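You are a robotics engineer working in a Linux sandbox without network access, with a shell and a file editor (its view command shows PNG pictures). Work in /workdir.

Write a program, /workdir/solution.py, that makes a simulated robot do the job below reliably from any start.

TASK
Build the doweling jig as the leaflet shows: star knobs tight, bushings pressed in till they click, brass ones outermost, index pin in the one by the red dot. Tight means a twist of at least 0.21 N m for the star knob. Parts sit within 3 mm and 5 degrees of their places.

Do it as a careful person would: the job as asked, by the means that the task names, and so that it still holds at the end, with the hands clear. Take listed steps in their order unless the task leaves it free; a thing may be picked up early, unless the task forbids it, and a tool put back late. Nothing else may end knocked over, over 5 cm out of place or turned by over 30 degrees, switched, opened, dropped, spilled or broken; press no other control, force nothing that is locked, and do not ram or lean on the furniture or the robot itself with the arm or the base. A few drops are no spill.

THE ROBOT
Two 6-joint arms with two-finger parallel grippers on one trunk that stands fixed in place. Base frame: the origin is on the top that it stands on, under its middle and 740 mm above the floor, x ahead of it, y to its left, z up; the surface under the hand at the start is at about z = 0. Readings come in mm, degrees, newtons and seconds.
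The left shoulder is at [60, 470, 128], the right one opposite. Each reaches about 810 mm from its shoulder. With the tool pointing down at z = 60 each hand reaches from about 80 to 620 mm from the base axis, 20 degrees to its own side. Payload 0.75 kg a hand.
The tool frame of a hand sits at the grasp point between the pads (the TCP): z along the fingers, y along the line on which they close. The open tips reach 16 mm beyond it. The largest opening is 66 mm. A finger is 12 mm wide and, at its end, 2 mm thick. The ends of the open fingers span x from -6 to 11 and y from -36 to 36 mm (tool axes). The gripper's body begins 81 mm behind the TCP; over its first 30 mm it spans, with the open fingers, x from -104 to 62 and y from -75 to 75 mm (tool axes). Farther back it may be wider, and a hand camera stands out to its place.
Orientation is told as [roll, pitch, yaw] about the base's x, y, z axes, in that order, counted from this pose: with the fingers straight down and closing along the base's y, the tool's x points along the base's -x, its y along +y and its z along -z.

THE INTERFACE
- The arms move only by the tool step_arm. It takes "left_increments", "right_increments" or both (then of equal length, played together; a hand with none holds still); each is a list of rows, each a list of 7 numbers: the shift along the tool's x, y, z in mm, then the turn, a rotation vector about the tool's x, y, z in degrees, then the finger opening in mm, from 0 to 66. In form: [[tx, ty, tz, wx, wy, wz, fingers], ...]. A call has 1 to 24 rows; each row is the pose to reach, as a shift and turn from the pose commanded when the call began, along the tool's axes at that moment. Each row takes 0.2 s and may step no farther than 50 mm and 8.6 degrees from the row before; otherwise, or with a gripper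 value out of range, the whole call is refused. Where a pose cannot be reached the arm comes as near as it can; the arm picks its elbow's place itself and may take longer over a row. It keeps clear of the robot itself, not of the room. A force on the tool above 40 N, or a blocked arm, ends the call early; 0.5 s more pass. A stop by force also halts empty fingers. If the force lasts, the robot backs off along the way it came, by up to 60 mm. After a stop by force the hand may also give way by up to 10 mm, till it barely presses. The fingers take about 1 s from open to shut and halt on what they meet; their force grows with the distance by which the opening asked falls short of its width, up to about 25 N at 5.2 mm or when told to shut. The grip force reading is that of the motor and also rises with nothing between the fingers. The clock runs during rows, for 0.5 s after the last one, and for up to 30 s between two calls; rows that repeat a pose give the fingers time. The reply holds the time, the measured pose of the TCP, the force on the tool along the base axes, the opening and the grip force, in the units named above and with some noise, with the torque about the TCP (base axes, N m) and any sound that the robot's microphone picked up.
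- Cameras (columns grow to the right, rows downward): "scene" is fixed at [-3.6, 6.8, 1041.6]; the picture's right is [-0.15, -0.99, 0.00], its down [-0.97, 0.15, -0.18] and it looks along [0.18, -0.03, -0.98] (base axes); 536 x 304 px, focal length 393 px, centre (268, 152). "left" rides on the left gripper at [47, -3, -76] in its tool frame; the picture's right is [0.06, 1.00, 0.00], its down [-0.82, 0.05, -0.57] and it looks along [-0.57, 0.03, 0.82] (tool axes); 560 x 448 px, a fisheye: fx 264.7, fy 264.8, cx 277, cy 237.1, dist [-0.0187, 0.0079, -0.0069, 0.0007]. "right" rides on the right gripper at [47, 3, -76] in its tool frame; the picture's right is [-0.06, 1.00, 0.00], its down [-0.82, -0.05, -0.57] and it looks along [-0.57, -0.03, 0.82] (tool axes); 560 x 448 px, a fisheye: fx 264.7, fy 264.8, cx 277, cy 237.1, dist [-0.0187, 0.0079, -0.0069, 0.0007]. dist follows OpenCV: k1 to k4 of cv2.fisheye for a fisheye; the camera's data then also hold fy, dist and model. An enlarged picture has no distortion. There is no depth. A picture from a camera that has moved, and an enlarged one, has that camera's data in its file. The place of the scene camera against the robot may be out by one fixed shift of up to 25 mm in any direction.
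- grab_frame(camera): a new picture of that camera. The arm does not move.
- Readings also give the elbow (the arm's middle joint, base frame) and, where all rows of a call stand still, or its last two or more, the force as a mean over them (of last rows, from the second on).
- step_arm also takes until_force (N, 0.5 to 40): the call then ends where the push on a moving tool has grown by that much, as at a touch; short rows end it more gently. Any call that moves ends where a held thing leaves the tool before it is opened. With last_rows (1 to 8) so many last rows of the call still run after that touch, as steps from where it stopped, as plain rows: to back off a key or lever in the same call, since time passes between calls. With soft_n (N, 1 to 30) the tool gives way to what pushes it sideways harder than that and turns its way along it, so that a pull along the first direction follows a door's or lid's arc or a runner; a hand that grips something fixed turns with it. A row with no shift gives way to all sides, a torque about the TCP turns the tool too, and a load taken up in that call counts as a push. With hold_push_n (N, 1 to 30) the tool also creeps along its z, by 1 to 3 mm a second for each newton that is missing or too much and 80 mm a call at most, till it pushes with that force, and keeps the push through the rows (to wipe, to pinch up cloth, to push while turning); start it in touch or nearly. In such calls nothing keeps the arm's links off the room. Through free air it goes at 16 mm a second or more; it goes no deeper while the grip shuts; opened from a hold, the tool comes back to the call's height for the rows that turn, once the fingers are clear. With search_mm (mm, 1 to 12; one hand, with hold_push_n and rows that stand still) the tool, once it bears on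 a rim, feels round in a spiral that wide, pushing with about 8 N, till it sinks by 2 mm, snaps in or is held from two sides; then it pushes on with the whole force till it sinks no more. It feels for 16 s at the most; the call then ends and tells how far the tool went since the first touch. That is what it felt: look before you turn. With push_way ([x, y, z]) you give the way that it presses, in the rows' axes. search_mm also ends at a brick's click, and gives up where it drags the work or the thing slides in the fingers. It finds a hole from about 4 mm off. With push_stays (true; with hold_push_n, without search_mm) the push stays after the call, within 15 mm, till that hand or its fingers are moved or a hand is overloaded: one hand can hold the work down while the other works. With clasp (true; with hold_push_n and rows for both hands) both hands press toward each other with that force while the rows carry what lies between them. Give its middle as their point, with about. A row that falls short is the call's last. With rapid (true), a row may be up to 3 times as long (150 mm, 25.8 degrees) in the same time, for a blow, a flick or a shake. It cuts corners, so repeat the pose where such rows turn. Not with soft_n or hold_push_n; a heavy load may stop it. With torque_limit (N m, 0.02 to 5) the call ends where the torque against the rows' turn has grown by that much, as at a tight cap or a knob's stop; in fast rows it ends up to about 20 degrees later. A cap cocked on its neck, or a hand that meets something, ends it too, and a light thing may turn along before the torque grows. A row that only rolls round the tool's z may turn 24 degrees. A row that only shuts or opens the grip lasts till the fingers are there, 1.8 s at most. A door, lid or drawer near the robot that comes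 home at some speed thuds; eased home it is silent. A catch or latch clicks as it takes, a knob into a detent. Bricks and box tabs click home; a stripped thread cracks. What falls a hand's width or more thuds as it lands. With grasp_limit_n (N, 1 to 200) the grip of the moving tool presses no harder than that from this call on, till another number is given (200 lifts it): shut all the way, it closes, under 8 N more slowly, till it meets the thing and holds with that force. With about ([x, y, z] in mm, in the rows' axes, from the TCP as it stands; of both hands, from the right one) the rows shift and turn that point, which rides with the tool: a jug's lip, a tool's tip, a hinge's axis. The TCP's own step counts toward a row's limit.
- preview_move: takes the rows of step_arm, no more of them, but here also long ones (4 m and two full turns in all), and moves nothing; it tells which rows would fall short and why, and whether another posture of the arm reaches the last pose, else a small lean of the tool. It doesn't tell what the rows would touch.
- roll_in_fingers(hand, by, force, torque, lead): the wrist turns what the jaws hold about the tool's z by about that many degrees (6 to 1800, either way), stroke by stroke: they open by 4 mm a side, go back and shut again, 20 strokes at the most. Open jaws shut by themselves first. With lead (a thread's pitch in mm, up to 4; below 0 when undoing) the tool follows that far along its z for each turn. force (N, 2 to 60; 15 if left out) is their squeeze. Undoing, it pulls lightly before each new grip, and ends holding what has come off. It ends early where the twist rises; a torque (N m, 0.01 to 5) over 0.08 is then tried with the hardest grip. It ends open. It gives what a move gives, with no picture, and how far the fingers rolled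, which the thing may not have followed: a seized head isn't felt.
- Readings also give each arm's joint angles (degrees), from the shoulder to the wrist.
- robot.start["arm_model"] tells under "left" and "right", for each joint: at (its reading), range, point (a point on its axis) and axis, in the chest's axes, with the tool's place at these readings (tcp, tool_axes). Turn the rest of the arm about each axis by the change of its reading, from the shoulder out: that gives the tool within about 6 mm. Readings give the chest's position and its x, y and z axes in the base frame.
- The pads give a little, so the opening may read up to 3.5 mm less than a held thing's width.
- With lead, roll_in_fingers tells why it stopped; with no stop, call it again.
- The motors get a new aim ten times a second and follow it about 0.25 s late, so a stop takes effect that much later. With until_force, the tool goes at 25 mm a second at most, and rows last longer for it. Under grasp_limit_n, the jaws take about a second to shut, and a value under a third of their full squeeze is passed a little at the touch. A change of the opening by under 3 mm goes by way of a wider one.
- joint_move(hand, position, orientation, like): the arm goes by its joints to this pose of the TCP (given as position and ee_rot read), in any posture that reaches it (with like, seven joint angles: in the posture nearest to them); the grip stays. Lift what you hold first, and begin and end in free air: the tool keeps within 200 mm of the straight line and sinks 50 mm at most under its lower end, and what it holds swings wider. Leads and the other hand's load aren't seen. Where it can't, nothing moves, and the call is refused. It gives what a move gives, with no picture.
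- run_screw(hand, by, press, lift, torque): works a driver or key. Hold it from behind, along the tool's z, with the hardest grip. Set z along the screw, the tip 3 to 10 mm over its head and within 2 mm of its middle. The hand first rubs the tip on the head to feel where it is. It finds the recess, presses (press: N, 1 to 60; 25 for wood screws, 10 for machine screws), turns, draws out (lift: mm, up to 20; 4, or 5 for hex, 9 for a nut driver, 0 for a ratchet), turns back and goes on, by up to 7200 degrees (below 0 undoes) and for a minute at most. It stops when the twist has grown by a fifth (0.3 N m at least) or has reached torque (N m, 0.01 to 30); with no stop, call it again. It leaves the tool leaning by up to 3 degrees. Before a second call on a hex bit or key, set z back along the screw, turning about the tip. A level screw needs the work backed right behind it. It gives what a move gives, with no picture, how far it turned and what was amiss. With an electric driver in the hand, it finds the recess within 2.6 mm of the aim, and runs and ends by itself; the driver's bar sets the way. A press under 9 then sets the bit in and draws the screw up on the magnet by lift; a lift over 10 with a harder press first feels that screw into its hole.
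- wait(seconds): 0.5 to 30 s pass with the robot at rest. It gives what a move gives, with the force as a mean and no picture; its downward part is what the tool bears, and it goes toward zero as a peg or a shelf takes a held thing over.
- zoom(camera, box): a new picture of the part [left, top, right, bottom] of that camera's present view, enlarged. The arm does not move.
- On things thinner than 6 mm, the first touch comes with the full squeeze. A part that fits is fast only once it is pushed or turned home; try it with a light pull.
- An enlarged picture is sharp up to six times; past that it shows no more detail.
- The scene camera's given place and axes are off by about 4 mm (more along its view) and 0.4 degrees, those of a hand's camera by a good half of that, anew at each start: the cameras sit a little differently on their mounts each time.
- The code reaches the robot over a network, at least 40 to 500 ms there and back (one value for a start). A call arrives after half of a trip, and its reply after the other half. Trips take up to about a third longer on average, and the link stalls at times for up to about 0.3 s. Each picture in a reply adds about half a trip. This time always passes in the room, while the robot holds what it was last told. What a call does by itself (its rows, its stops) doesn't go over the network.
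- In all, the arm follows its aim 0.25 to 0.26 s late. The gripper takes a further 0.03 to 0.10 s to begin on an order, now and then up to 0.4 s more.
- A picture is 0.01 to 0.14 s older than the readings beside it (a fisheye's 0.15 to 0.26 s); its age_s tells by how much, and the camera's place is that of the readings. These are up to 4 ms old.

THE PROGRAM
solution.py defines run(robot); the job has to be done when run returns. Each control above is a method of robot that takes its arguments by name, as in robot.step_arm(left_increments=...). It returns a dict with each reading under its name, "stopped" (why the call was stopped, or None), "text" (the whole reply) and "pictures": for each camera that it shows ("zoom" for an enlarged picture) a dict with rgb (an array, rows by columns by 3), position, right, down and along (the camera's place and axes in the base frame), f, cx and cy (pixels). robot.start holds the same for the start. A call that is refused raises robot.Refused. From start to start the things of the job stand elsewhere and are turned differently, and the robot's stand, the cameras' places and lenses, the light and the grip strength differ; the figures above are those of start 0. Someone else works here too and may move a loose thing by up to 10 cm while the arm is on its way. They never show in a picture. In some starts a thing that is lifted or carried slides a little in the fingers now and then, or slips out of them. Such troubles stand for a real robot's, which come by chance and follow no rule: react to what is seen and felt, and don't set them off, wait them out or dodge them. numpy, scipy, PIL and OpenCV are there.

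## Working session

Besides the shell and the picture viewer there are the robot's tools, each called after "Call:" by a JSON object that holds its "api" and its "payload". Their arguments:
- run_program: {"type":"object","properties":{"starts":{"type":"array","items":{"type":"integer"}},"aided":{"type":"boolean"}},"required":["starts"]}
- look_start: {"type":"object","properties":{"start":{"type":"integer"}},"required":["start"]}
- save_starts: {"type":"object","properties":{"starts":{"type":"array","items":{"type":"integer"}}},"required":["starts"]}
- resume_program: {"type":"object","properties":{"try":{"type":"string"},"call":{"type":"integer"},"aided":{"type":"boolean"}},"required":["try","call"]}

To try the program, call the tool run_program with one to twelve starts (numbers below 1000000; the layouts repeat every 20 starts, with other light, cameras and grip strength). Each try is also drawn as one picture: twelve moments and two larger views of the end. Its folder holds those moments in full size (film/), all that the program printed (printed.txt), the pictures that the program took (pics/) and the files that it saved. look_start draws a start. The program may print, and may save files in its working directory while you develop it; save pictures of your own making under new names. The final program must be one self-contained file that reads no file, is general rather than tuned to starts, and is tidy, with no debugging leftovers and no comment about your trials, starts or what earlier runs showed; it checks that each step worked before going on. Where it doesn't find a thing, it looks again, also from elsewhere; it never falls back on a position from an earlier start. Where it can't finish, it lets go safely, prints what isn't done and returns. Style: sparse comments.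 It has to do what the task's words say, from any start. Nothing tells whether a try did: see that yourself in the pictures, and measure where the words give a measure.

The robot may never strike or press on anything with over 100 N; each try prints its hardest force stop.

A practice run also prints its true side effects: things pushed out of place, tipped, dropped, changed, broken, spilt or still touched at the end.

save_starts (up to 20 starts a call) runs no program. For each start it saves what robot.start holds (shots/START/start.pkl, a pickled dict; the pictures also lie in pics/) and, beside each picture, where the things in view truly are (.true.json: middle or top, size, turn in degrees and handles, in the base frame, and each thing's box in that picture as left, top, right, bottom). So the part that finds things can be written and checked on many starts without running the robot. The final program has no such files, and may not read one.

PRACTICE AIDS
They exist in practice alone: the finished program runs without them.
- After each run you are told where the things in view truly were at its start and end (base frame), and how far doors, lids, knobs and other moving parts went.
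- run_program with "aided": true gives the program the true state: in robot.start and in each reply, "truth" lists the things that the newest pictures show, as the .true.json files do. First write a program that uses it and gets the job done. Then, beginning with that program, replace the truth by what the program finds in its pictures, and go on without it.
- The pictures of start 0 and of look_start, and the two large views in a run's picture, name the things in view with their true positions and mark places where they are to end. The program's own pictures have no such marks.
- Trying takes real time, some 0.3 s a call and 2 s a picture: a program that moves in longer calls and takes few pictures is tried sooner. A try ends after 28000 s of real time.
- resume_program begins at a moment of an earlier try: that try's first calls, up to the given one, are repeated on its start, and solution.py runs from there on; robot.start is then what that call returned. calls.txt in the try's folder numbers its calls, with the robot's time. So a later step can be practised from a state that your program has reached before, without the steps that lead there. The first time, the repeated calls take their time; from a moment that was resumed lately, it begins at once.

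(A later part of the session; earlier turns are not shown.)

```bash
cd /workdir; cat src/c_view.py src/d_belief.py
```

```text
# ---------------------------------------------------------------- pictures

class View:
    """One picture with its lens."""

    def __init__(self, picture):
        self.rgb = np.ascontiguousarray(picture["rgb"], dtype=np.uint8)
        self.h, self.w = self.rgb.shape[:2]
        U, _, Vt = np.linalg.svd(np.column_stack([picture[k] for k in ("right", "down", "along")]))
        self.stated = pose(picture["position"], U @ Vt)
        self.f = np.array([picture["f"], picture.get("fy", picture["f"])], float)
        self.c = np.array([picture["cx"], picture["cy"]], float) - 0.5
        self.dist = picture["dist"] if picture.get("model") == "fisheye" else None
        self.tones = np.sqrt(self.rgb.astype(np.float32) + 8)
        self._maps = None
        self.arm, self.q, self.opening, self.white = None, None, 0.0, np.ones(3)

    def bend(self, angle):
        a2, k = angle * angle, self.dist
        return 1 + a2 * (k[0] + a2 * (k[1] + a2 * (k[2] + a2 * k[3])))

    def project(self, X):
        if self.dist is None:
            return X[..., :2] / np.maximum(X[..., 2:], 1e-3) * self.f + self.c
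        r = np.maximum(np.hypot(X[..., 0], X[..., 1]), 1e-9)
        angle = np.minimum(np.arctan2(r, X[..., 2]), 1.5)
        return X[..., :2] * (angle * self.bend(angle) / r)[..., None] * self.f + self.c

    def rays(self, uv):
        m = (np.asarray(uv, float) - self.c) / self.f
        if self.dist is None:
            return unit(np.concatenate([m, np.ones_like(m[..., :1])], -1))
        r = np.maximum(np.linalg.norm(m, axis=-1), 1e-9)
        angle = r
        for _ in range(6):
            angle = r / self.bend(angle)
        return np.concatenate([m * (np.sin(angle) / r)[..., None], np.cos(angle)[..., None]], -1)

    def shows(self, uv, margin=4):
        inside = (uv > margin).all(-1) & (uv < [self.w - 1 - margin, self.h - 1 - margin]).all(-1)
        if self.dist is not None:
            inside &= np.linalg.norm(uv - self.c, axis=-1) < 1.02 * self.f[0]
        return inside

    def sample(self, image, uv):
        uv = uv.astype(np.float32)
        return cv2.remap(image, uv[..., 0], uv[..., 1], cv2.INTER_LINEAR, borderMode=cv2.BORDER_REPLICATE)

    def colours(self):
        """Brightness, yellowness and redness, with the camera's cast taken out."""
        rgb = cv2.GaussianBlur(self.rgb.astype(np.float32), (0, 0), 0.8)
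        burnt = np.clip((rgb.min(2, keepdims=True) - 215) / 35, 0, 1)
        r, g, b = np.moveaxis(rgb / self.white ** (1 - burnt), 2, 0).astype(np.float32)
        yellow = (g - b) / (g + b + 20)
        return (r + g + b) / 3, yellow, (r - g) / (r + g + 20) - np.maximum(yellow, 0)

    def edge_maps(self):
        """How surely each pixel lies on a sharp edge, for eight directions of its normal."""
        if self._maps is None:
            fine, soft = (cv2.GaussianBlur(self.tones, (0, 0), s) for s in (0.9, 3.5))
            gx, gy = (cv2.Sobel(fine - 0.7 * soft, cv2.CV_32F, *d, scale=1 / 8) for d in ((1, 0), (0, 1)))
            xx, xy, yy = (gx * gx).sum(2), (gx * gy).sum(2), (gy * gy).sum(2)
            size = np.sqrt(xx + yy)
            normal = np.arctan2(2 * xy, xx - yy)
            strength = size * size / (size * size + (2.5 * np.median(size) + 0.03) ** 2)
            strength *= size > 0.75 * cv2.dilate(size, np.ones((3, 3), np.uint8))
            self._maps = np.stack([255 * strength * np.maximum(np.cos(normal - k * np.pi / 4), 0) ** 2
                                   for k in range(8)]).astype(np.uint8)
        return self._maps

    def nearest_edges(self, uv, normal, reach):
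        """Offset, contrast and polarity of the best edge within `reach` pixels along each normal."""
        s = np.arange(-reach - 2, reach + 2.01, 0.5)
        along = normal[:, ::-1] * [-1, 1]
        grid = uv[:, None] + s[None, :, None] * normal[:, None]
        profile = sum(self.sample(self.tones, grid + k * along[:, None]) for k in (-1.2, 0, 1.2)) / 3
        slope = 2 * ndimage.gaussian_filter1d(profile, 1.4, axis=1, order=1, mode="nearest")
        size = np.linalg.norm(slope, axis=2)
        peak = (size[:, 1:-1] >= size[:, :-2]) & (size[:, 1:-1] > size[:, 2:]) & (abs(s[1:-1]) <= reach)
        merit = peak * size[:, 1:-1] / (size[:, 1:-1] + 0.5) * np.exp(-0.5 * (s[1:-1] / reach) ** 2)
        i, k = np.arange(len(uv)), merit.argmax(1) + 1
        a, b, c = size[i, k - 1], size[i, k], size[i, k + 1]
        offset = s[k] + 0.25 * np.clip((a - c) / np.minimum(a - 2 * b + c, -1e-9), -2, 2)
        return offset, b * (merit.max(1) > 0), np.sign(slope[i, k].sum(1))


class Outline:
    """A shape's visible edges in one view, for a guess of its pose in the camera's frame."""

    def __init__(self, view, shape, T, hidden, spacing=7.0):
        eye = inv(T)[:3, 3]
        X, along = shape.edges(eye, max(spacing * np.linalg.norm(eye) / view.f[0], 0.4))
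        inside = apply(T, X)
        keep = (inside[:, 2] > 10) & view.shows(view.project(inside)) & ~shape.hides(eye, X) & ~hidden(inside)
        keep &= np.linalg.norm(np.cross(unit(X - eye), along), axis=1) > 0.15
        self.X, inside = X[keep], inside[keep]
        self.uv = view.project(inside)
        t = unit(view.project(apply(T, self.X + 0.05 * along[keep])) - self.uv)
        self.normal = t[:, ::-1] * [1, -1]
        steps = np.diag([1e-2] * 3 + [1e-4] * 3)
        self.flow = np.stack([(view.project(apply(T @ nudge(d), self.X)) - self.uv) / d.sum() for d in steps], -1)
        self.J = np.einsum("ni,nij->nj", self.normal, self.flow)
        # The few points on a bar's ends count as much as the many on its sides.
        across = unit(self.J[:, :2])
        share = ((across @ np.linalg.inv(across.T @ across + 5 * np.eye(2))) * across).sum(1) + 1e-9
        self.share = share / max(share.sum(), 1e-9)


def likely_poses(view, outline, T, cov, count):
    """Tries the outline at all places that `cov` allows and gives the best few."""
    pick = np.searchsorted(np.cumsum(outline.share), (np.arange(110) + 0.5) / 110)
    uv, normal, flow = outline.uv[pick], outline.normal[pick], outline.flow[pick]
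    root = np.linalg.cholesky(cov + 1e-12 * np.eye(6))
    _, sizes, modes = np.linalg.svd((flow @ root).reshape(-1, 6) / np.sqrt(len(uv)), full_matrices=False)
    cell, nodes = 1.0, np.zeros((1, 0))
    while np.prod(np.maximum(5 * sizes / cell, 1)) > 40000:
        cell *= 1.08
    for size in np.maximum(sizes, 1e-6):
        steps = np.arange(-int(3.4 * size / cell), 3.4 * size / cell) * cell / size
        nodes = np.c_[np.repeat(nodes, len(steps), 0), np.tile(steps, len(nodes))]
        nodes = nodes[(nodes ** 2).sum(1) < 12]
    moves = nodes @ modes @ root.T
    blot = np.ones((2 * int(cell * 0.65) + 1,) * 2, np.uint8)
    maps = np.stack([cv2.dilate(m, blot) for m in view.edge_maps()]) / np.float32(255)
    maps -= maps.mean(0) * 0.8
    maps[:, [0, -1]] = maps[:, :, [0, -1]] = 0.1
    way = np.rint(np.arctan2(normal[:, 1], normal[:, 0]) / (np.pi / 8)).astype(int) % 8
    u, v = (np.clip(np.float32(uv[:, k] + 0.5) + np.float32(moves) @ np.float32(flow[:, k].T), 0, size - 1).astype(np.int16)
            for k, size in enumerate((view.w, view.h)))
    score = maps[way, v, u].mean(1) - 0.004 * (nodes ** 2).sum(1)
    poses, least = [], score.max() - 0.12
    while len(poses) < count and score.max() > least:
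        poses.append(T @ nudge(moves[score.argmax()]))
        score[np.linalg.norm((nodes - nodes[score.argmax()]) * sizes, axis=1) < 1.5 * cell + 0.8] = -9
    return poses, max(2.5, 1.6 * cell)


class Fit:
    """A shape pulled onto the picture's edges, held back by what was known of its pose."""

    def __init__(self, view, shape, T, prior, cov, hidden, reach, expected):
        self.T, self.count = T, 0
        self.quality = self.breadth = self.surprise = self.merit = 0.0
        hold = np.zeros((7, 7))
        hold[:6, :6] = np.linalg.inv(cov + 1e-12 * np.eye(6))
        hold[6, 6] = 1 / 0.25 ** 2
        for reach in [r for r in reach * 0.65 ** np.arange(8) if r > 2] + [2.0, 2.0]:
            outline = Outline(view, shape, self.T, hidden)
            if len(outline.uv) < 12:
                return
            offset, contrast, polarity = view.nearest_edges(outline.uv, outline.normal, reach)
            # The seventh unknown is how far glare moves all edges toward their dark side.
            J = np.c_[outline.J, polarity]
            trust = np.clip((contrast - 0.05) / 0.3, 0, 1) * min(1, 60 / len(J)) / 0.4 ** 2
            back, d = np.r_[gap(self.T, prior), 0], np.zeros(7)
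            for k in range(8):
                weight = trust / (1 + ((offset - J @ d) / max(0.6 * reach * 0.75 ** k, 0.7)) ** 2) ** 2
                H, b = J.T @ (weight[:, None] * J), J.T @ (weight * offset)
                d = np.linalg.solve(H + hold, b + hold @ back)
            self.T = self.T @ nudge(d[:6])
        b, glare = b - H[:, :6] @ d[:6], H[6, 6] + hold[6, 6]
        self.H = H[:6, :6] - np.outer(H[:6, 6], H[6, :6]) / glare
        self.b = b[:6] - H[:6, 6] * b[6] / glare
        self.X, self.count = outline.X, len(J)
        self.met = (abs(offset - J @ d) < 0.9) * np.clip((contrast - 0.05) / 0.15, 0, 1)
        self.quality = self.met @ outline.share
        self.breadth = np.linalg.eigvalsh(outline.normal.T * self.met @ outline.normal)[0]
        back = gap(self.T, prior)
        self.surprise = back @ hold[:6, :6] @ back
        self.merit = self.quality * min(1, self.count / expected) ** 0.5 - 0.003 * self.surprise

    def bears_out(self, least):
        return self.quality >= least and self.surprise < 30


def best_fit(view, shape, T, cov, hidden, spread=None):
    outline = Outline(view, shape, T, hidden)
    if len(outline.uv) < 12:
        return None
    poses, reach = likely_poses(view, outline, T, cov if spread is None else spread, 5)
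    fits = [Fit(view, shape, start, T, cov, hidden, reach, len(outline.uv)) for start in poses]
    return max(fits, key=lambda fit: fit.merit)


# ---------------------------------------------------------------- what is known

SLOTS = 25


def doubt(mm, deg):
    return np.diag(np.r_[np.broadcast_to(mm, 3), np.broadcast_to(deg, 3) * DEG] ** 2)


def adjoint(T):
    A = np.zeros((6, 6))
    A[:3, :3] = A[3:, 3:] = T[:3, :3]
    A[:3, 3:] = skew(T[:3, 3]) @ T[:3, :3]
    return A


class Frame:
    """A pose, with how it depends on the unknowns."""

    def __init__(self, T, J=None):
        self.T, self.J = T, np.zeros((6, 6 * SLOTS)) if J is None else J

    def __matmul__(self, other):
        other = other if isinstance(other, Frame) else Frame(other)
        return Frame(self.T @ other.T, adjoint(inv(other.T)) @ self.J + other.J)

    def inverse(self):
        return Frame(inv(self.T), -adjoint(self.T) @ self.J)


class Belief:
    """One Kalman filter over the arms' errors and the parts' poses."""

    def __init__(self):
        self.value, self.rows = {}, {}
        self.P = np.zeros((6 * SLOTS, 6 * SLOTS))

    def pick(self, key):
        return np.eye(6, 6 * SLOTS, self.rows[key].start)

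    def frame(self, key):
        return Frame(self.value[key], self.pick(key))

    def set(self, key, frame, noise):
        frame = frame if isinstance(frame, Frame) else Frame(frame)
        rows = self.rows.setdefault(key, slice(6 * len(self.rows), 6 * len(self.rows) + 6))
        cross = frame.J @ self.P
        self.P[rows], self.P[:, rows] = cross, cross.T
        self.P[rows, rows] = cross @ frame.J.T + noise
        self.value[key] = frame.T

    def loosen(self, key, noise):
        self.P[self.rows[key], self.rows[key]] += noise

    def fade(self, key, kept, noise):
        value = nudge(kept * gap(np.eye(4), self.value[key]))
        self.set(key, Frame(value, kept * self.pick(key)), (1 - kept * kept) * noise)

    def cov(self, frame):
        return frame.J @ self.P @ frame.J.T

    def observe(self, predict, T, H, b, noise):
        """Takes in a measured pose T with information H and gradient b."""
        before, dx = dict(self.value), np.zeros(len(self.P))
        for _ in range(3):
            frame = predict()
            gain = self.P @ frame.J.T @ np.linalg.inv(np.eye(6) + H @ (self.cov(frame) + noise))
            dx = gain @ (b + H @ (gap(frame.T, T) + frame.J @ dx))
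            for key, value in before.items():
                d = dx[self.rows[key]]
                self.value[key] = value + d if value.ndim == 1 else value @ nudge(d)
        self.P -= gain @ H @ frame.J @ self.P
        self.P = (self.P + self.P.T) / 2


class Part:
    """A thing whose pose is kept against what carries it: the table, a hand or another part."""

    def __init__(self, belief, kind, name):
        self.belief, self.kind, self.shape, self.name = belief, kind, kind.shape, name
        self.parent, self.known, self.last = None, False, None
        self.seat, self.turned, self.fast, self.company = None, 0.0, False, []

    def frame(self):
        own = self.belief.frame(self)
        return self.parent.frame() @ own if self.parent else own

    @property
    def T(self):
        return self.frame().T

    @property
    def local(self):
        return self.belief.value[self]

    @property
    def root(self):
        """The part that has to move for this one to move."""
        return self.parent.root if isinstance(self.parent, Part) else self

    @property
    def placed(self):
        return self.known and self.root.known

    @property
    def held(self):
        return self.known and self.parent is not None and not isinstance(self.parent, Part)

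    def cloud(self):
        return apply(self.T, self.shape.cloud())

    def put(self, parent, T, noise):
        self.parent, self.known = parent, True
        self.belief.set(self, T, noise)

    def hand_to(self, parent, noise):
        self.put(parent, parent.frame().inverse() @ self.frame() if parent else self.frame(), noise)

    def turn(self, deg):
        """Names another of its like sides the front."""
        self.put(self.parent, self.belief.frame(self) @ flat(0, 0, 0, deg), 0)

    def lose(self):
        if self.known:
            self.last = self.T
            self.hand_to(None, doubt(1, 1))
        self.known = False

    def loosen(self, mm, deg):
        self.belief.loosen(self, doubt(mm, deg))

    def rests(self):
        """Takes in that the part stands upright on the table."""
        T = self.T
        level = pose([*T[:2, 3], self.kind.height], align(T[:3, 2], UP) @ T[:3, :3])
        H = np.diag([0, 0, 1 / 0.2 ** 2, 1 / (0.1 * DEG) ** 2, 1 / (0.1 * DEG) ** 2, 0])
        self.belief.observe(self.frame, level, H, np.zeros(6), 0)
```

```bash
cd /workdir; cat src/e_arm.py src/f_cell.py
```

```text
# ---------------------------------------------------------------- arms

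JOINTS = [0, 1, 3, 4, 5, 6]
SHOULDER, ELBOW, ROLL = np.eye(6)[[1, 2, 5]]
WRIST = np.array([0, 0, 0, 1, 1, 1])
SHAKE = np.array([3.5, -3.5, 3.5, -3.5, 2.5, -1.5, 0.8, -0.4, 0]) * DEG
LIGHT, FIRM = 6, 200
UPPER_ARM, FOREARM, HAND = 305.9, 300.0, 199.8
JOINT_STIFFNESS = np.array([8.0, 8.0, 8.0, 3.0, 3.0, 3.0]) / DEG
SCATTER = np.diag(np.array([0.18, 0.45, 0.4, 0.15, 0.27, 0.25]) * DEG) ** 2


class Trouble(Exception):
    """A step that did not go as it should."""


def facing(p, heading):
    return pose(p, yawed(heading) @ TOOL_DOWN)


def lean_and_heading(T):
    lean = align(-UP, T[:3, 2])
    return turn_of(lean), yaw_of(lean.T @ T[:3, :3] @ TOOL_DOWN)


class Arm:
    """One arm: where its tool truly is, and moves that allow for the joints' friction."""

    def __init__(self, cell, side):
        self.cell, self.belief, self.side = cell, cell.belief, side
        start = cell.robot.start
        model = start["arm_model"][side]
        chest = pose(start["chest position"], np.array(start["chest axes"]).T)
        self.zero = np.array(model["at"])[JOINTS] * DEG
        self.range = np.array(model["range"])[JOINTS] * DEG
        self.points = apply(chest, np.array(model["point"])[JOINTS])
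        self.axes = unit(np.array(model["axis"])[JOINTS] @ chest[:3, :3].T)
        U, _, Vt = np.linalg.svd(np.array(model["tool_axes"]).T)
        self.tip = chest @ pose(model["tcp"], U @ Vt)
        self.fisheye = View(start["pictures"][side])
        self.mount = inv(self.stated(start)) @ self.fisheye.stated
        knuckles = np.vstack([self.fisheye.rgb[280:330, u:u + 40].reshape(-1, 3) for u in (20, 500)]).mean(0) + 1
        self.white = knuckles / knuckles.mean()
        self.belief.set((side, "base"), pose(self.points[1]), doubt([8, 6, 3], [0.4, 0.4, 0.01]))
        self.belief.set((side, "joints"), np.zeros(6), np.diag(np.array([1, 0.5, 0.5, 2.7, 2.7, 2.7]) * DEG) ** 2)
        self.belief.set((side, "mount"), self.mount, doubt([2, 2, 3], 0.3))
        self.belief.set((side, "flex"), np.eye(4), doubt(0.4, 0.08))
        self.q, self.anchor, self.asked, self.squeeze = self.zero, self.zero, OPEN, FIRM
        self.held, self.parked, self.missed = None, False, []
        self.read(start)
        self.forget_command()

    def chain(self, q):
        """The tool's pose for these joint angles, and its Jacobian in the tool's axes."""
        T, points, axes = np.eye(4), [], []
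        for p, a, angle in zip(self.points, self.axes, q - self.zero):
            points.append(apply(T, p))
            axes.append(T[:3, :3] @ a)
            R = turn(a * angle)
            T = T @ pose(p - R @ p, R)
        T, axes = T @ self.tip, np.array(axes)
        return T, np.hstack([np.cross(axes, T[:3, 3] - points) @ T[:3, :3], axes @ T[:3, :3]]).T

    def solve(self, T, q):
        for _ in range(25):
            now, J = self.chain(q)
            step = np.linalg.solve(J, gap(now, T))
            q = q + step * min(1, 0.3 / max(abs(step).max(), 1e-9))
            if abs(step).max() < 1e-4:
                return q
        raise Trouble(f"the {self.side} arm cannot reach {T[:3, 3].round()}")

    def stated(self, reply):
        R = Rotation.from_euler("xyz", reply[self.side + "_ee_rot"], degrees=True).as_matrix()
        return pose(reply[self.side + "_position"], R @ TOOL_DOWN)

    def read(self, reply):
        stated = self.stated(reply)
        self.opening = reply[self.side + "_gripper_width"]
        self.force = np.array(reply[self.side + "_contact_force"])
        self.twist = abs(reply[self.side + "_moment"] @ stated[:3, 2])
        way = gap(self.chain(self.q)[0], stated)
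        kept = np.exp(-np.linalg.norm(way[:3]) / 250 - np.linalg.norm(way[3:]) / (80 * DEG))
        self.belief.fade((self.side, "flex"), kept, doubt(0.4, 0.08))
        self.belief.set((self.side, "noise"), np.eye(4), doubt(0.12, 0.05))
        angles = np.array(reply[self.side + "_joint angles"])[JOINTS] * DEG
        T, J = self.chain(angles)
        self.q = angles + J.T @ np.linalg.solve(J @ J.T + doubt(0.15, 0.01) / DEG ** 2, gap(T, stated))

    def frame(self, q=None):
        belief, side = self.belief, self.side
        T, J = self.chain((self.q if q is None else q) + belief.value[side, "joints"])
        links = Frame(pose(-self.points[1]) @ T, J @ belief.pick((side, "joints")))
        return belief.frame((side, "base")) @ links @ belief.frame((side, "flex")) @ belief.frame((side, "noise"))

    @property
    def T(self):
        return self.frame().T

    @property
    def shoulder(self):
        return self.belief.value[self.side, "base"][:3, 3]

    def camera(self, q=None):
        return self.frame(q) @ self.belief.frame((self.side, "mount"))

    def shown(self, T, X):
        """The share of the points that the hand's camera would show with the tool at T."""
        X, eye = apply(inv(T), X), self.mount[:3, 3]
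        shown = self.fisheye.shows(self.fisheye.project(apply(inv(self.mount), X)), 12)
        if self.held:
            shown &= ~Group([(self.held.shape, self.held.local)]).hides(eye, X, -2)
        return (shown & ~behind_fingers(eye, X, self.opening if self.held else OPEN)).mean()

    def joints_for(self, T, near):
        value, side = self.belief.value, self.side
        links = pose(self.points[1]) @ inv(value[side, "base"]) @ T @ inv(value[side, "flex"])
        bent = near + ELBOW * lack(near @ ELBOW, 20 * DEG)
        return self.solve(links, bent + value[side, "joints"]) - value[side, "joints"]

    def dead_band(self, q):
        """The middle and half the width of the range in which each joint's command leaves it stuck."""
        reach = np.linalg.norm((self.chain(q)[0][:3, 3] - self.points[1])[:2])
        load = reach / 500 * bool(self.held and self.held.kind.big)
        low = -np.array([0.12, np.clip(reach / 232 - 0.12, 0.75, 2.3) + 0.4 * load, 0.92, 0.1, 0.14 + 0.15 * load, 0.17])
        high = np.array([0.12, -0.17 - 0.27 * load, -0.04, 0.1, 0.14 + 0.1 * load, 0.17])
        return (high + low) / 2 * DEG, (high - low) / 2 * DEG

    def forget_command(self):
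        self.command = self.q + self.dead_band(self.q)[0]
        self.vague = np.diag(np.array([0.2, 0.4, 0.4, 0.2, 0.4, 1.0]) * DEG) ** 2

    def send(self, rows, command, options):
        """Rows count from the robot's last command, which is known only by how the joints followed."""
        self.asked = rows[-1][6]
        rows = {self.side + "_increments": np.array(rows).tolist()}
        reply = self.cell.call("step_arm", **rows, **options, grasp_limit_n=self.squeeze)
        (A, before), (B, after) = self.chain(self.command), self.chain(command)
        carry = np.linalg.solve(after, adjoint(inv(B) @ A) @ before)
        self.command, self.vague = command, carry @ self.vague @ carry.T + (0.01 * DEG) ** 2 * np.eye(6)
        if reply["stopped"] or "out of reach" in reply["text"]:
            self.forget_command()
        return reply

    def bearing(self, p):
        return np.arctan2(p[1] - self.shoulder[1], p[0] - self.shoulder[0]) / DEG

    def roll(self, T):
        return wrap(lean_and_heading(T)[1] - self.bearing(T[:3, 3]))

    def posture(self, T):
        """The elbow's place, the wrist's distance from the shoulder, and the wrist's bend and roll."""
        wrist = apply(T, [0, 0, -HAND]) - self.shoulder
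        far = np.linalg.norm(wrist)
        rise = np.arcsin(wrist[2] / far) + np.arccos(min((UPPER_ARM ** 2 + far ** 2 - FOREARM ** 2) / (2 * UPPER_ARM * far), 1))
        elbow = UPPER_ARM * (np.cos(rise) * unit(wrist * [1, 1, 0]) + np.sin(rise) * UP)
        x, y, z = unit(wrist - elbow) @ T[:3, :3]
        return elbow + self.shoulder, far, np.arccos(z) / DEG, np.arctan2(y, -x) / DEG

    def slack(self, T):
        """How far the pose keeps from the limits of the arm, and the elbow from the wall."""
        elbow, far, bend, _ = self.posture(T)
        return min(596 - far, far - 150, 3 * (120 - bend), 3 * (bend - 15), elbow[1] - self.cell.wall - 62)

    def eased(self, T):
        """T, leant toward or away from the shoulder as far as these limits ask."""
        axis = np.cross(unit((T[:3, 3] - self.shoulder) * [1, 1, 0]), UP)
        leant = (pose(T[:3, 3], turn(axis * deg * DEG) @ T[:3, :3]) for deg in sorted(range(-45, 46), key=abs))
        return next((other for other in leant if self.slack(other) >= 0), T)

    def line(self, A, B, step=15.0):
        """Poses from A to B that turn the way the wrist can."""
        a, b = (np.r_[T[:3, 3], lean_and_heading(T)[0] / DEG, self.bearing(T[:3, 3]) + self.roll(T)] for T in (A, B))
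        n = int(max(np.linalg.norm((b - a)[:3]), 3 * np.linalg.norm((b - a)[3:])) / step) + 2
        return [pose(x[:3], turn(x[3:6] * DEG) @ yawed(x[6]) @ TOOL_DOWN) for x in np.linspace(a, b, n)]

    def play(self, joints, opening=None, then=None, push=0.0, touching=False, rest=1, driven=True, **options):
        """One call through these joint angles, after which the fingers may go to `then`. `push` (N) bears down
        without bending the wrist away. Joints that are `driven` are led by as much as their friction asks."""
        self.asked = self.asked if opening is None else opening
        joints, origin, aims, way = np.array([self.q, *joints]), inv(self.chain(self.command)[0]), [], np.zeros(6)
        for k, q in enumerate(joints[1:], 1):
            change = q - joints[k - 1]
            change = np.where(abs(change) > 0.04 * DEG, change, joints[-1] - joints[k - 1])
            way = np.where(abs(change) > 0.06 * DEG, np.sign(change), way) * driven
            (T, J), (middle, half) = self.chain(q), self.dead_band(q)
            bear = J[:3].T @ -T[2, :3] * push / 1000 / JOINT_STIFFNESS
            lag = middle + half * np.where(way, way, np.sign(bear) * (abs(bear) > 0.05 * DEG))
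            aims.append(gap(np.eye(4), origin @ self.chain(q + lag + bear)[0]) / ([1] * 3 + [DEG] * 3))
        rows = [np.zeros(6)]
        for aim in aims + aims[-1:] * rest:
            step = aim - rows[-1]
            rows.append(rows[-1] + step / max(1, np.linalg.norm(step[:3]) / 49, np.linalg.norm(step[3:]) / 8.5))
        openings = [self.asked] * len(aims) + [self.asked if then is None else then] * rest
        reply = self.send(np.c_[rows[1:], openings], q + lag + bear, options)
        moved = (way != 0) & (np.ptp(joints, axis=0) > 0.4 * DEG)
        if moved.any() and not (touching or push or reply["stopped"]):
            gain = self.vague[:, moved] @ np.linalg.inv((self.vague + SCATTER)[moved][:, moved])
            self.command = self.command + gain @ (self.q + lag - self.command)[moved]
            self.vague = self.vague - gain @ self.vague[moved]
        return reply

    def follow(self, path, pace=36.0, **options):
        """Along a path at `pace` mm a row at the most, easing in and out."""
        steps = np.array([gap(A, B) for A, B in zip(path, path[1:])])
        rows = np.maximum(np.linalg.norm(steps[:, :3], axis=1) / pace, np.linalg.norm(steps[:, 3:], axis=1) / (7 * DEG))
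        marks = np.r_[0, np.cumsum(rows + 1e-9)]
        calls = int(marks[-1] / 19.5) + 1
        for begin in np.arange(calls) * marks[-1] / calls:
            n = int(np.ceil(marks[-1] / calls + min(2, 2 * marks[-1])))
            speed = np.minimum(1, np.minimum(np.arange(1, n + 1), np.arange(n, 0, -1)) / 3)
            joints = [self.q]
            for x in np.interp(begin + np.cumsum(speed) / speed.sum() * marks[-1] / calls, marks, range(len(path))):
                i = min(int(x), len(steps) - 1)
                joints.append(self.joints_for(path[i] @ nudge(steps[i] * (x - i)), joints[-1]))
            reply = self.play(joints[1:], **options)
            if reply["stopped"]:
                raise Trouble(f"the {self.side} arm {reply['stopped']}")

    def go(self, T, pace=36.0, **options):
        self.follow(self.line(self.T, T), pace, **options)

    def rise(self, mm, pace=12.0, **options):
        self.go(self.eased(raised(self.T, mm)), pace, **options)

    def short_of(self, T, mm):
        """The pose from which the shoulder alone lowers the tool onto T."""
        axis = np.cross(UP, unit((T[:3, 3] - self.shoulder) * [1, 1, 0]))
        R = turn(-axis * mm / np.linalg.norm((T[:3, 3] - self.shoulder)[:2]))
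        return pose(self.shoulder - R @ self.shoulder, R) @ T

    def to_go(self, T, tip):
        """The turns of shoulder and wrist that bring a point of the tool to where it lies at T."""
        joints = [1, 3, 4, 5]
        J = (adjoint(pose(-np.asarray(tip, float))) @ self.chain(self.q)[1])[[0, 1, 2, 5]][:, joints]
        change = np.zeros(6)
        change[joints] = np.linalg.solve(J, gap(self.T @ pose(tip), T @ pose(tip))[[0, 1, 2, 5]])
        return change

    def aim(self, T, tip, mm=0.35, deg=3.0):
        """Sets the wrist so that the shoulder alone leads to T. A shake of the last joint keeps the others from sticking."""
        for ease in np.linspace(1, 2.5, 6):
            change = self.to_go(T, tip) * WRIST
            if np.linalg.norm(change[3:5]) * (HAND + tip[2]) < ease * mm and abs(change[5]) < ease * deg * DEG:
                return
            q = self.q + change
            self.play([q + ROLL * angle for angle in SHAKE], touching=True, driven=False)
            self.command = self.command + self.q - q

    def dip(self, T, tip, **options):
        change = self.to_go(T, tip) * SHOULDER
        n = int(abs(change[1]) / (0.25 * DEG)) + 1
        return self.play([self.q + change * k / n for k in range(1, n + 1)][-20:], **options)

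    def wiggle(self, T, tip, mm, push):
        """Feels round T in a spiral, bearing down and twisting the held part to and fro by a millimetre."""
        twist = min(SHAKE[0], 1 / np.linalg.norm(apply(self.held.local, self.held.shape.cloud())[:, :2], axis=1).max())
        spiral = [self.to_go(pose(mm * min(k / 14, 1) * yawed(k * 45)[0]) @ T, tip) + ROLL * twist * (-1) ** k for k in range(1, 22)]
        self.play([self.q + change * WRIST for change in spiral + [self.to_go(T, tip)]], push=push)

    def spin(self, deg, rate=24.0, lead=0.0, then=None, **options):
        """Rolls the last joint alone, clockwise as seen from above."""
        rows = [[0, 0, lead * share, 0, 0, deg * share, self.asked]
                for share in np.linspace(0, 1, int(np.ceil(abs(deg) / rate)) + 1)[1:]]
        command = self.command + ROLL * deg * DEG * self.chain(self.q)[1][5, 5]
        command = self.solve(self.chain(command)[0] @ pose([0, 0, lead]), command)
        return self.send(rows + rows[-1:] + [[*rows[-1][:6], then]] * 2 * (then is not None), command, options)

    def hover(self, **options):
        """Back to the anchor with all joints but the last. While that one turns, the others hardly stick."""
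        self.play([np.r_[self.anchor[:5], self.q[5]]], driven=False, **options)

    def fingers(self, opening):
        self.play([self.q], then=opening, rest=2)

    def grips(self, kind):
        return -3.5 < self.opening - kind.width < 4.5


# ---------------------------------------------------------------- the cell

NUDGED = doubt([4, 4, 0.05], [0.02, 0.02, 3])
SLID = doubt([2.5, 0.4, 2.5], [1.5, 7, 3])
EXACT, FAIR, ROUGH = doubt(0.1, 0.03), doubt(0.5, 0.15), doubt(1.5, 0.4)


class Cell:
    """The robot, its cameras and the parts."""

    def __init__(self, robot):
        self.robot, self.belief, self.parts = robot, Belief(), []
        self.left, self.right = self.arms = [Arm(self, side) for side in ("left", "right")]
        self.leaflets, self.wall, self.clicks = [], self.right.shoulder[1] - 85, 0

    def add(self, kind, name=None):
        self.parts.append(Part(self.belief, kind, name or kind.name))
        return self.parts[-1]

    @property
    def pole(self):
        return pose(np.mean([arm.shoulder - arm.points[1] for arm in self.arms], 0))

    def solids(self, skip=()):
        return ([(POLE, self.pole)] + [(ARM_BASE, flat(*arm.shoulder[:2], 0)) for arm in self.arms]
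                + [(LEAFLET, T) for T in self.leaflets]
                + [(part.shape, part.T) for part in self.parts if part.placed and part not in skip])

    def call(self, name, **arguments):
        try:
            reply = getattr(self.robot, name)(**arguments)
        except self.robot.Refused as refusal:
            raise Trouble(f"{name} was refused: {refusal}") from refusal
        if "left_position" in reply:
            for arm in self.arms:
                arm.read(reply)
            heard = reply["text"].partition("heard:")[2].partition("\n")[0]
            self.clicks += "snap" in heard or "click" in heard
        return reply

    def picture(self, arm, around=None):
        """A picture from a hand: the whole view, or one enlarged to hold these points."""
        if around is None:
            view = View(self.call("grab_frame", camera=arm.side)["pictures"][arm.side])
        else:
            lens = arm.fisheye
            uv = lens.project(apply(inv(arm.camera().T), around))
            half = np.clip(np.ptp(uv, axis=0).max() / 2 + 12, 48, 200)
            middle = np.clip((uv.min(0) + uv.max(0)) / 2, half, np.array([lens.w, lens.h]) - half)
            box = [int(x) for x in (*(middle - half), *(middle + half))]
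            view = View(self.call("zoom", camera=arm.side, box=box)["pictures"]["zoom"])
        view.arm, view.q, view.white = arm, arm.q, arm.white
        view.opening = arm.opening + (1.5 if arm.held else 0)
        return view

    def screen(self, view, skip=(), slack=-0.3):
        """A test for points, in the camera's frame, that the fingers or other things cover."""
        camera, mount = view.arm.camera(view.q).T, self.belief.value[view.arm.side, "mount"]
        others = Group([(shape, inv(camera) @ T) for shape, T in self.solids(skip)])
        return lambda X: behind_fingers(mount[:3, 3], apply(mount, X), view.opening) | others.hides(np.zeros(3), X, slack)

    def take_in(self, view, part, fit, noise=EXACT):
        self.belief.observe(lambda: view.arm.camera(view.q).inverse() @ part.frame(), fit.T, fit.H, fit.b, noise)

    def fit_whole(self, view, part, noise, move=np.eye(4)):
        """Fits a part and its company, as they would lie after a move."""
        group = [part] + [other for other in part.company if other.known and other.root is part.root]
        shape = Group([(other.shape, inv(part.T) @ other.T) for other in group])
        seen = view.arm.camera(view.q).inverse() @ move @ part.frame()
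        return best_fit(view, shape, seen.T, self.belief.cov(seen) + doubt(0.23, 0.04) + noise, self.screen(view, group))

    def match(self, view, part, upset=None, least=0.5, noise=EXACT):
        """Refines a part's pose, allowing for an `upset` of it. False: it isn't there; None: it is out of view."""
        fit = self.fit_whole(view, part, noise)
        if fit is None:
            return None
        if upset is not None and (fit.quality < 0.88 or fit.surprise > 15):
            moves = part.frame().J[:, self.belief.rows[part.root]]
            other = self.fit_whole(view, part, noise + moves @ upset @ moves.T)
            if other.bears_out(least) and other.merit > fit.merit + 0.05:
                self.belief.loosen(part.root, upset)
                fit = other
        if fit.bears_out(least):
            self.take_in(view, part, fit, noise)
        return fit.bears_out(least)

    def trial(self, view, kind, guess, noise, aimed=50.0, skip=()):
        """Fits a shape at a guessed frame whose bearing in this view is good to `aimed` mm."""
        seen = view.arm.camera(view.q).inverse() @ guess
        cov = self.belief.cov(seen) + noise
        ray, H = unit(inv(seen.T)[:3, 3]), np.zeros((6, 6))
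        H[:3, :3] = (np.eye(3) - np.outer(ray, ray)) / aimed ** 2
        return best_fit(view, kind.shape, seen.T, cov, self.screen(view, skip), np.linalg.inv(np.linalg.inv(cov) + H))

    def find_fingers(self, view):
        """Learns from the fingertips how the camera sits on its hand."""
        def predict():
            return self.belief.frame((view.arm.side, "mount")).inverse()
        guess = predict()
        fit = best_fit(view, finger_shape(view.opening), guess.T, self.belief.cov(guess) + doubt(0.2, 0.05),
                       lambda X: np.zeros(len(X), bool))
        if fit is not None and fit.bears_out(0.5):
            self.belief.observe(predict, fit.T, fit.H, fit.b, doubt(0.25, 0.3))
```

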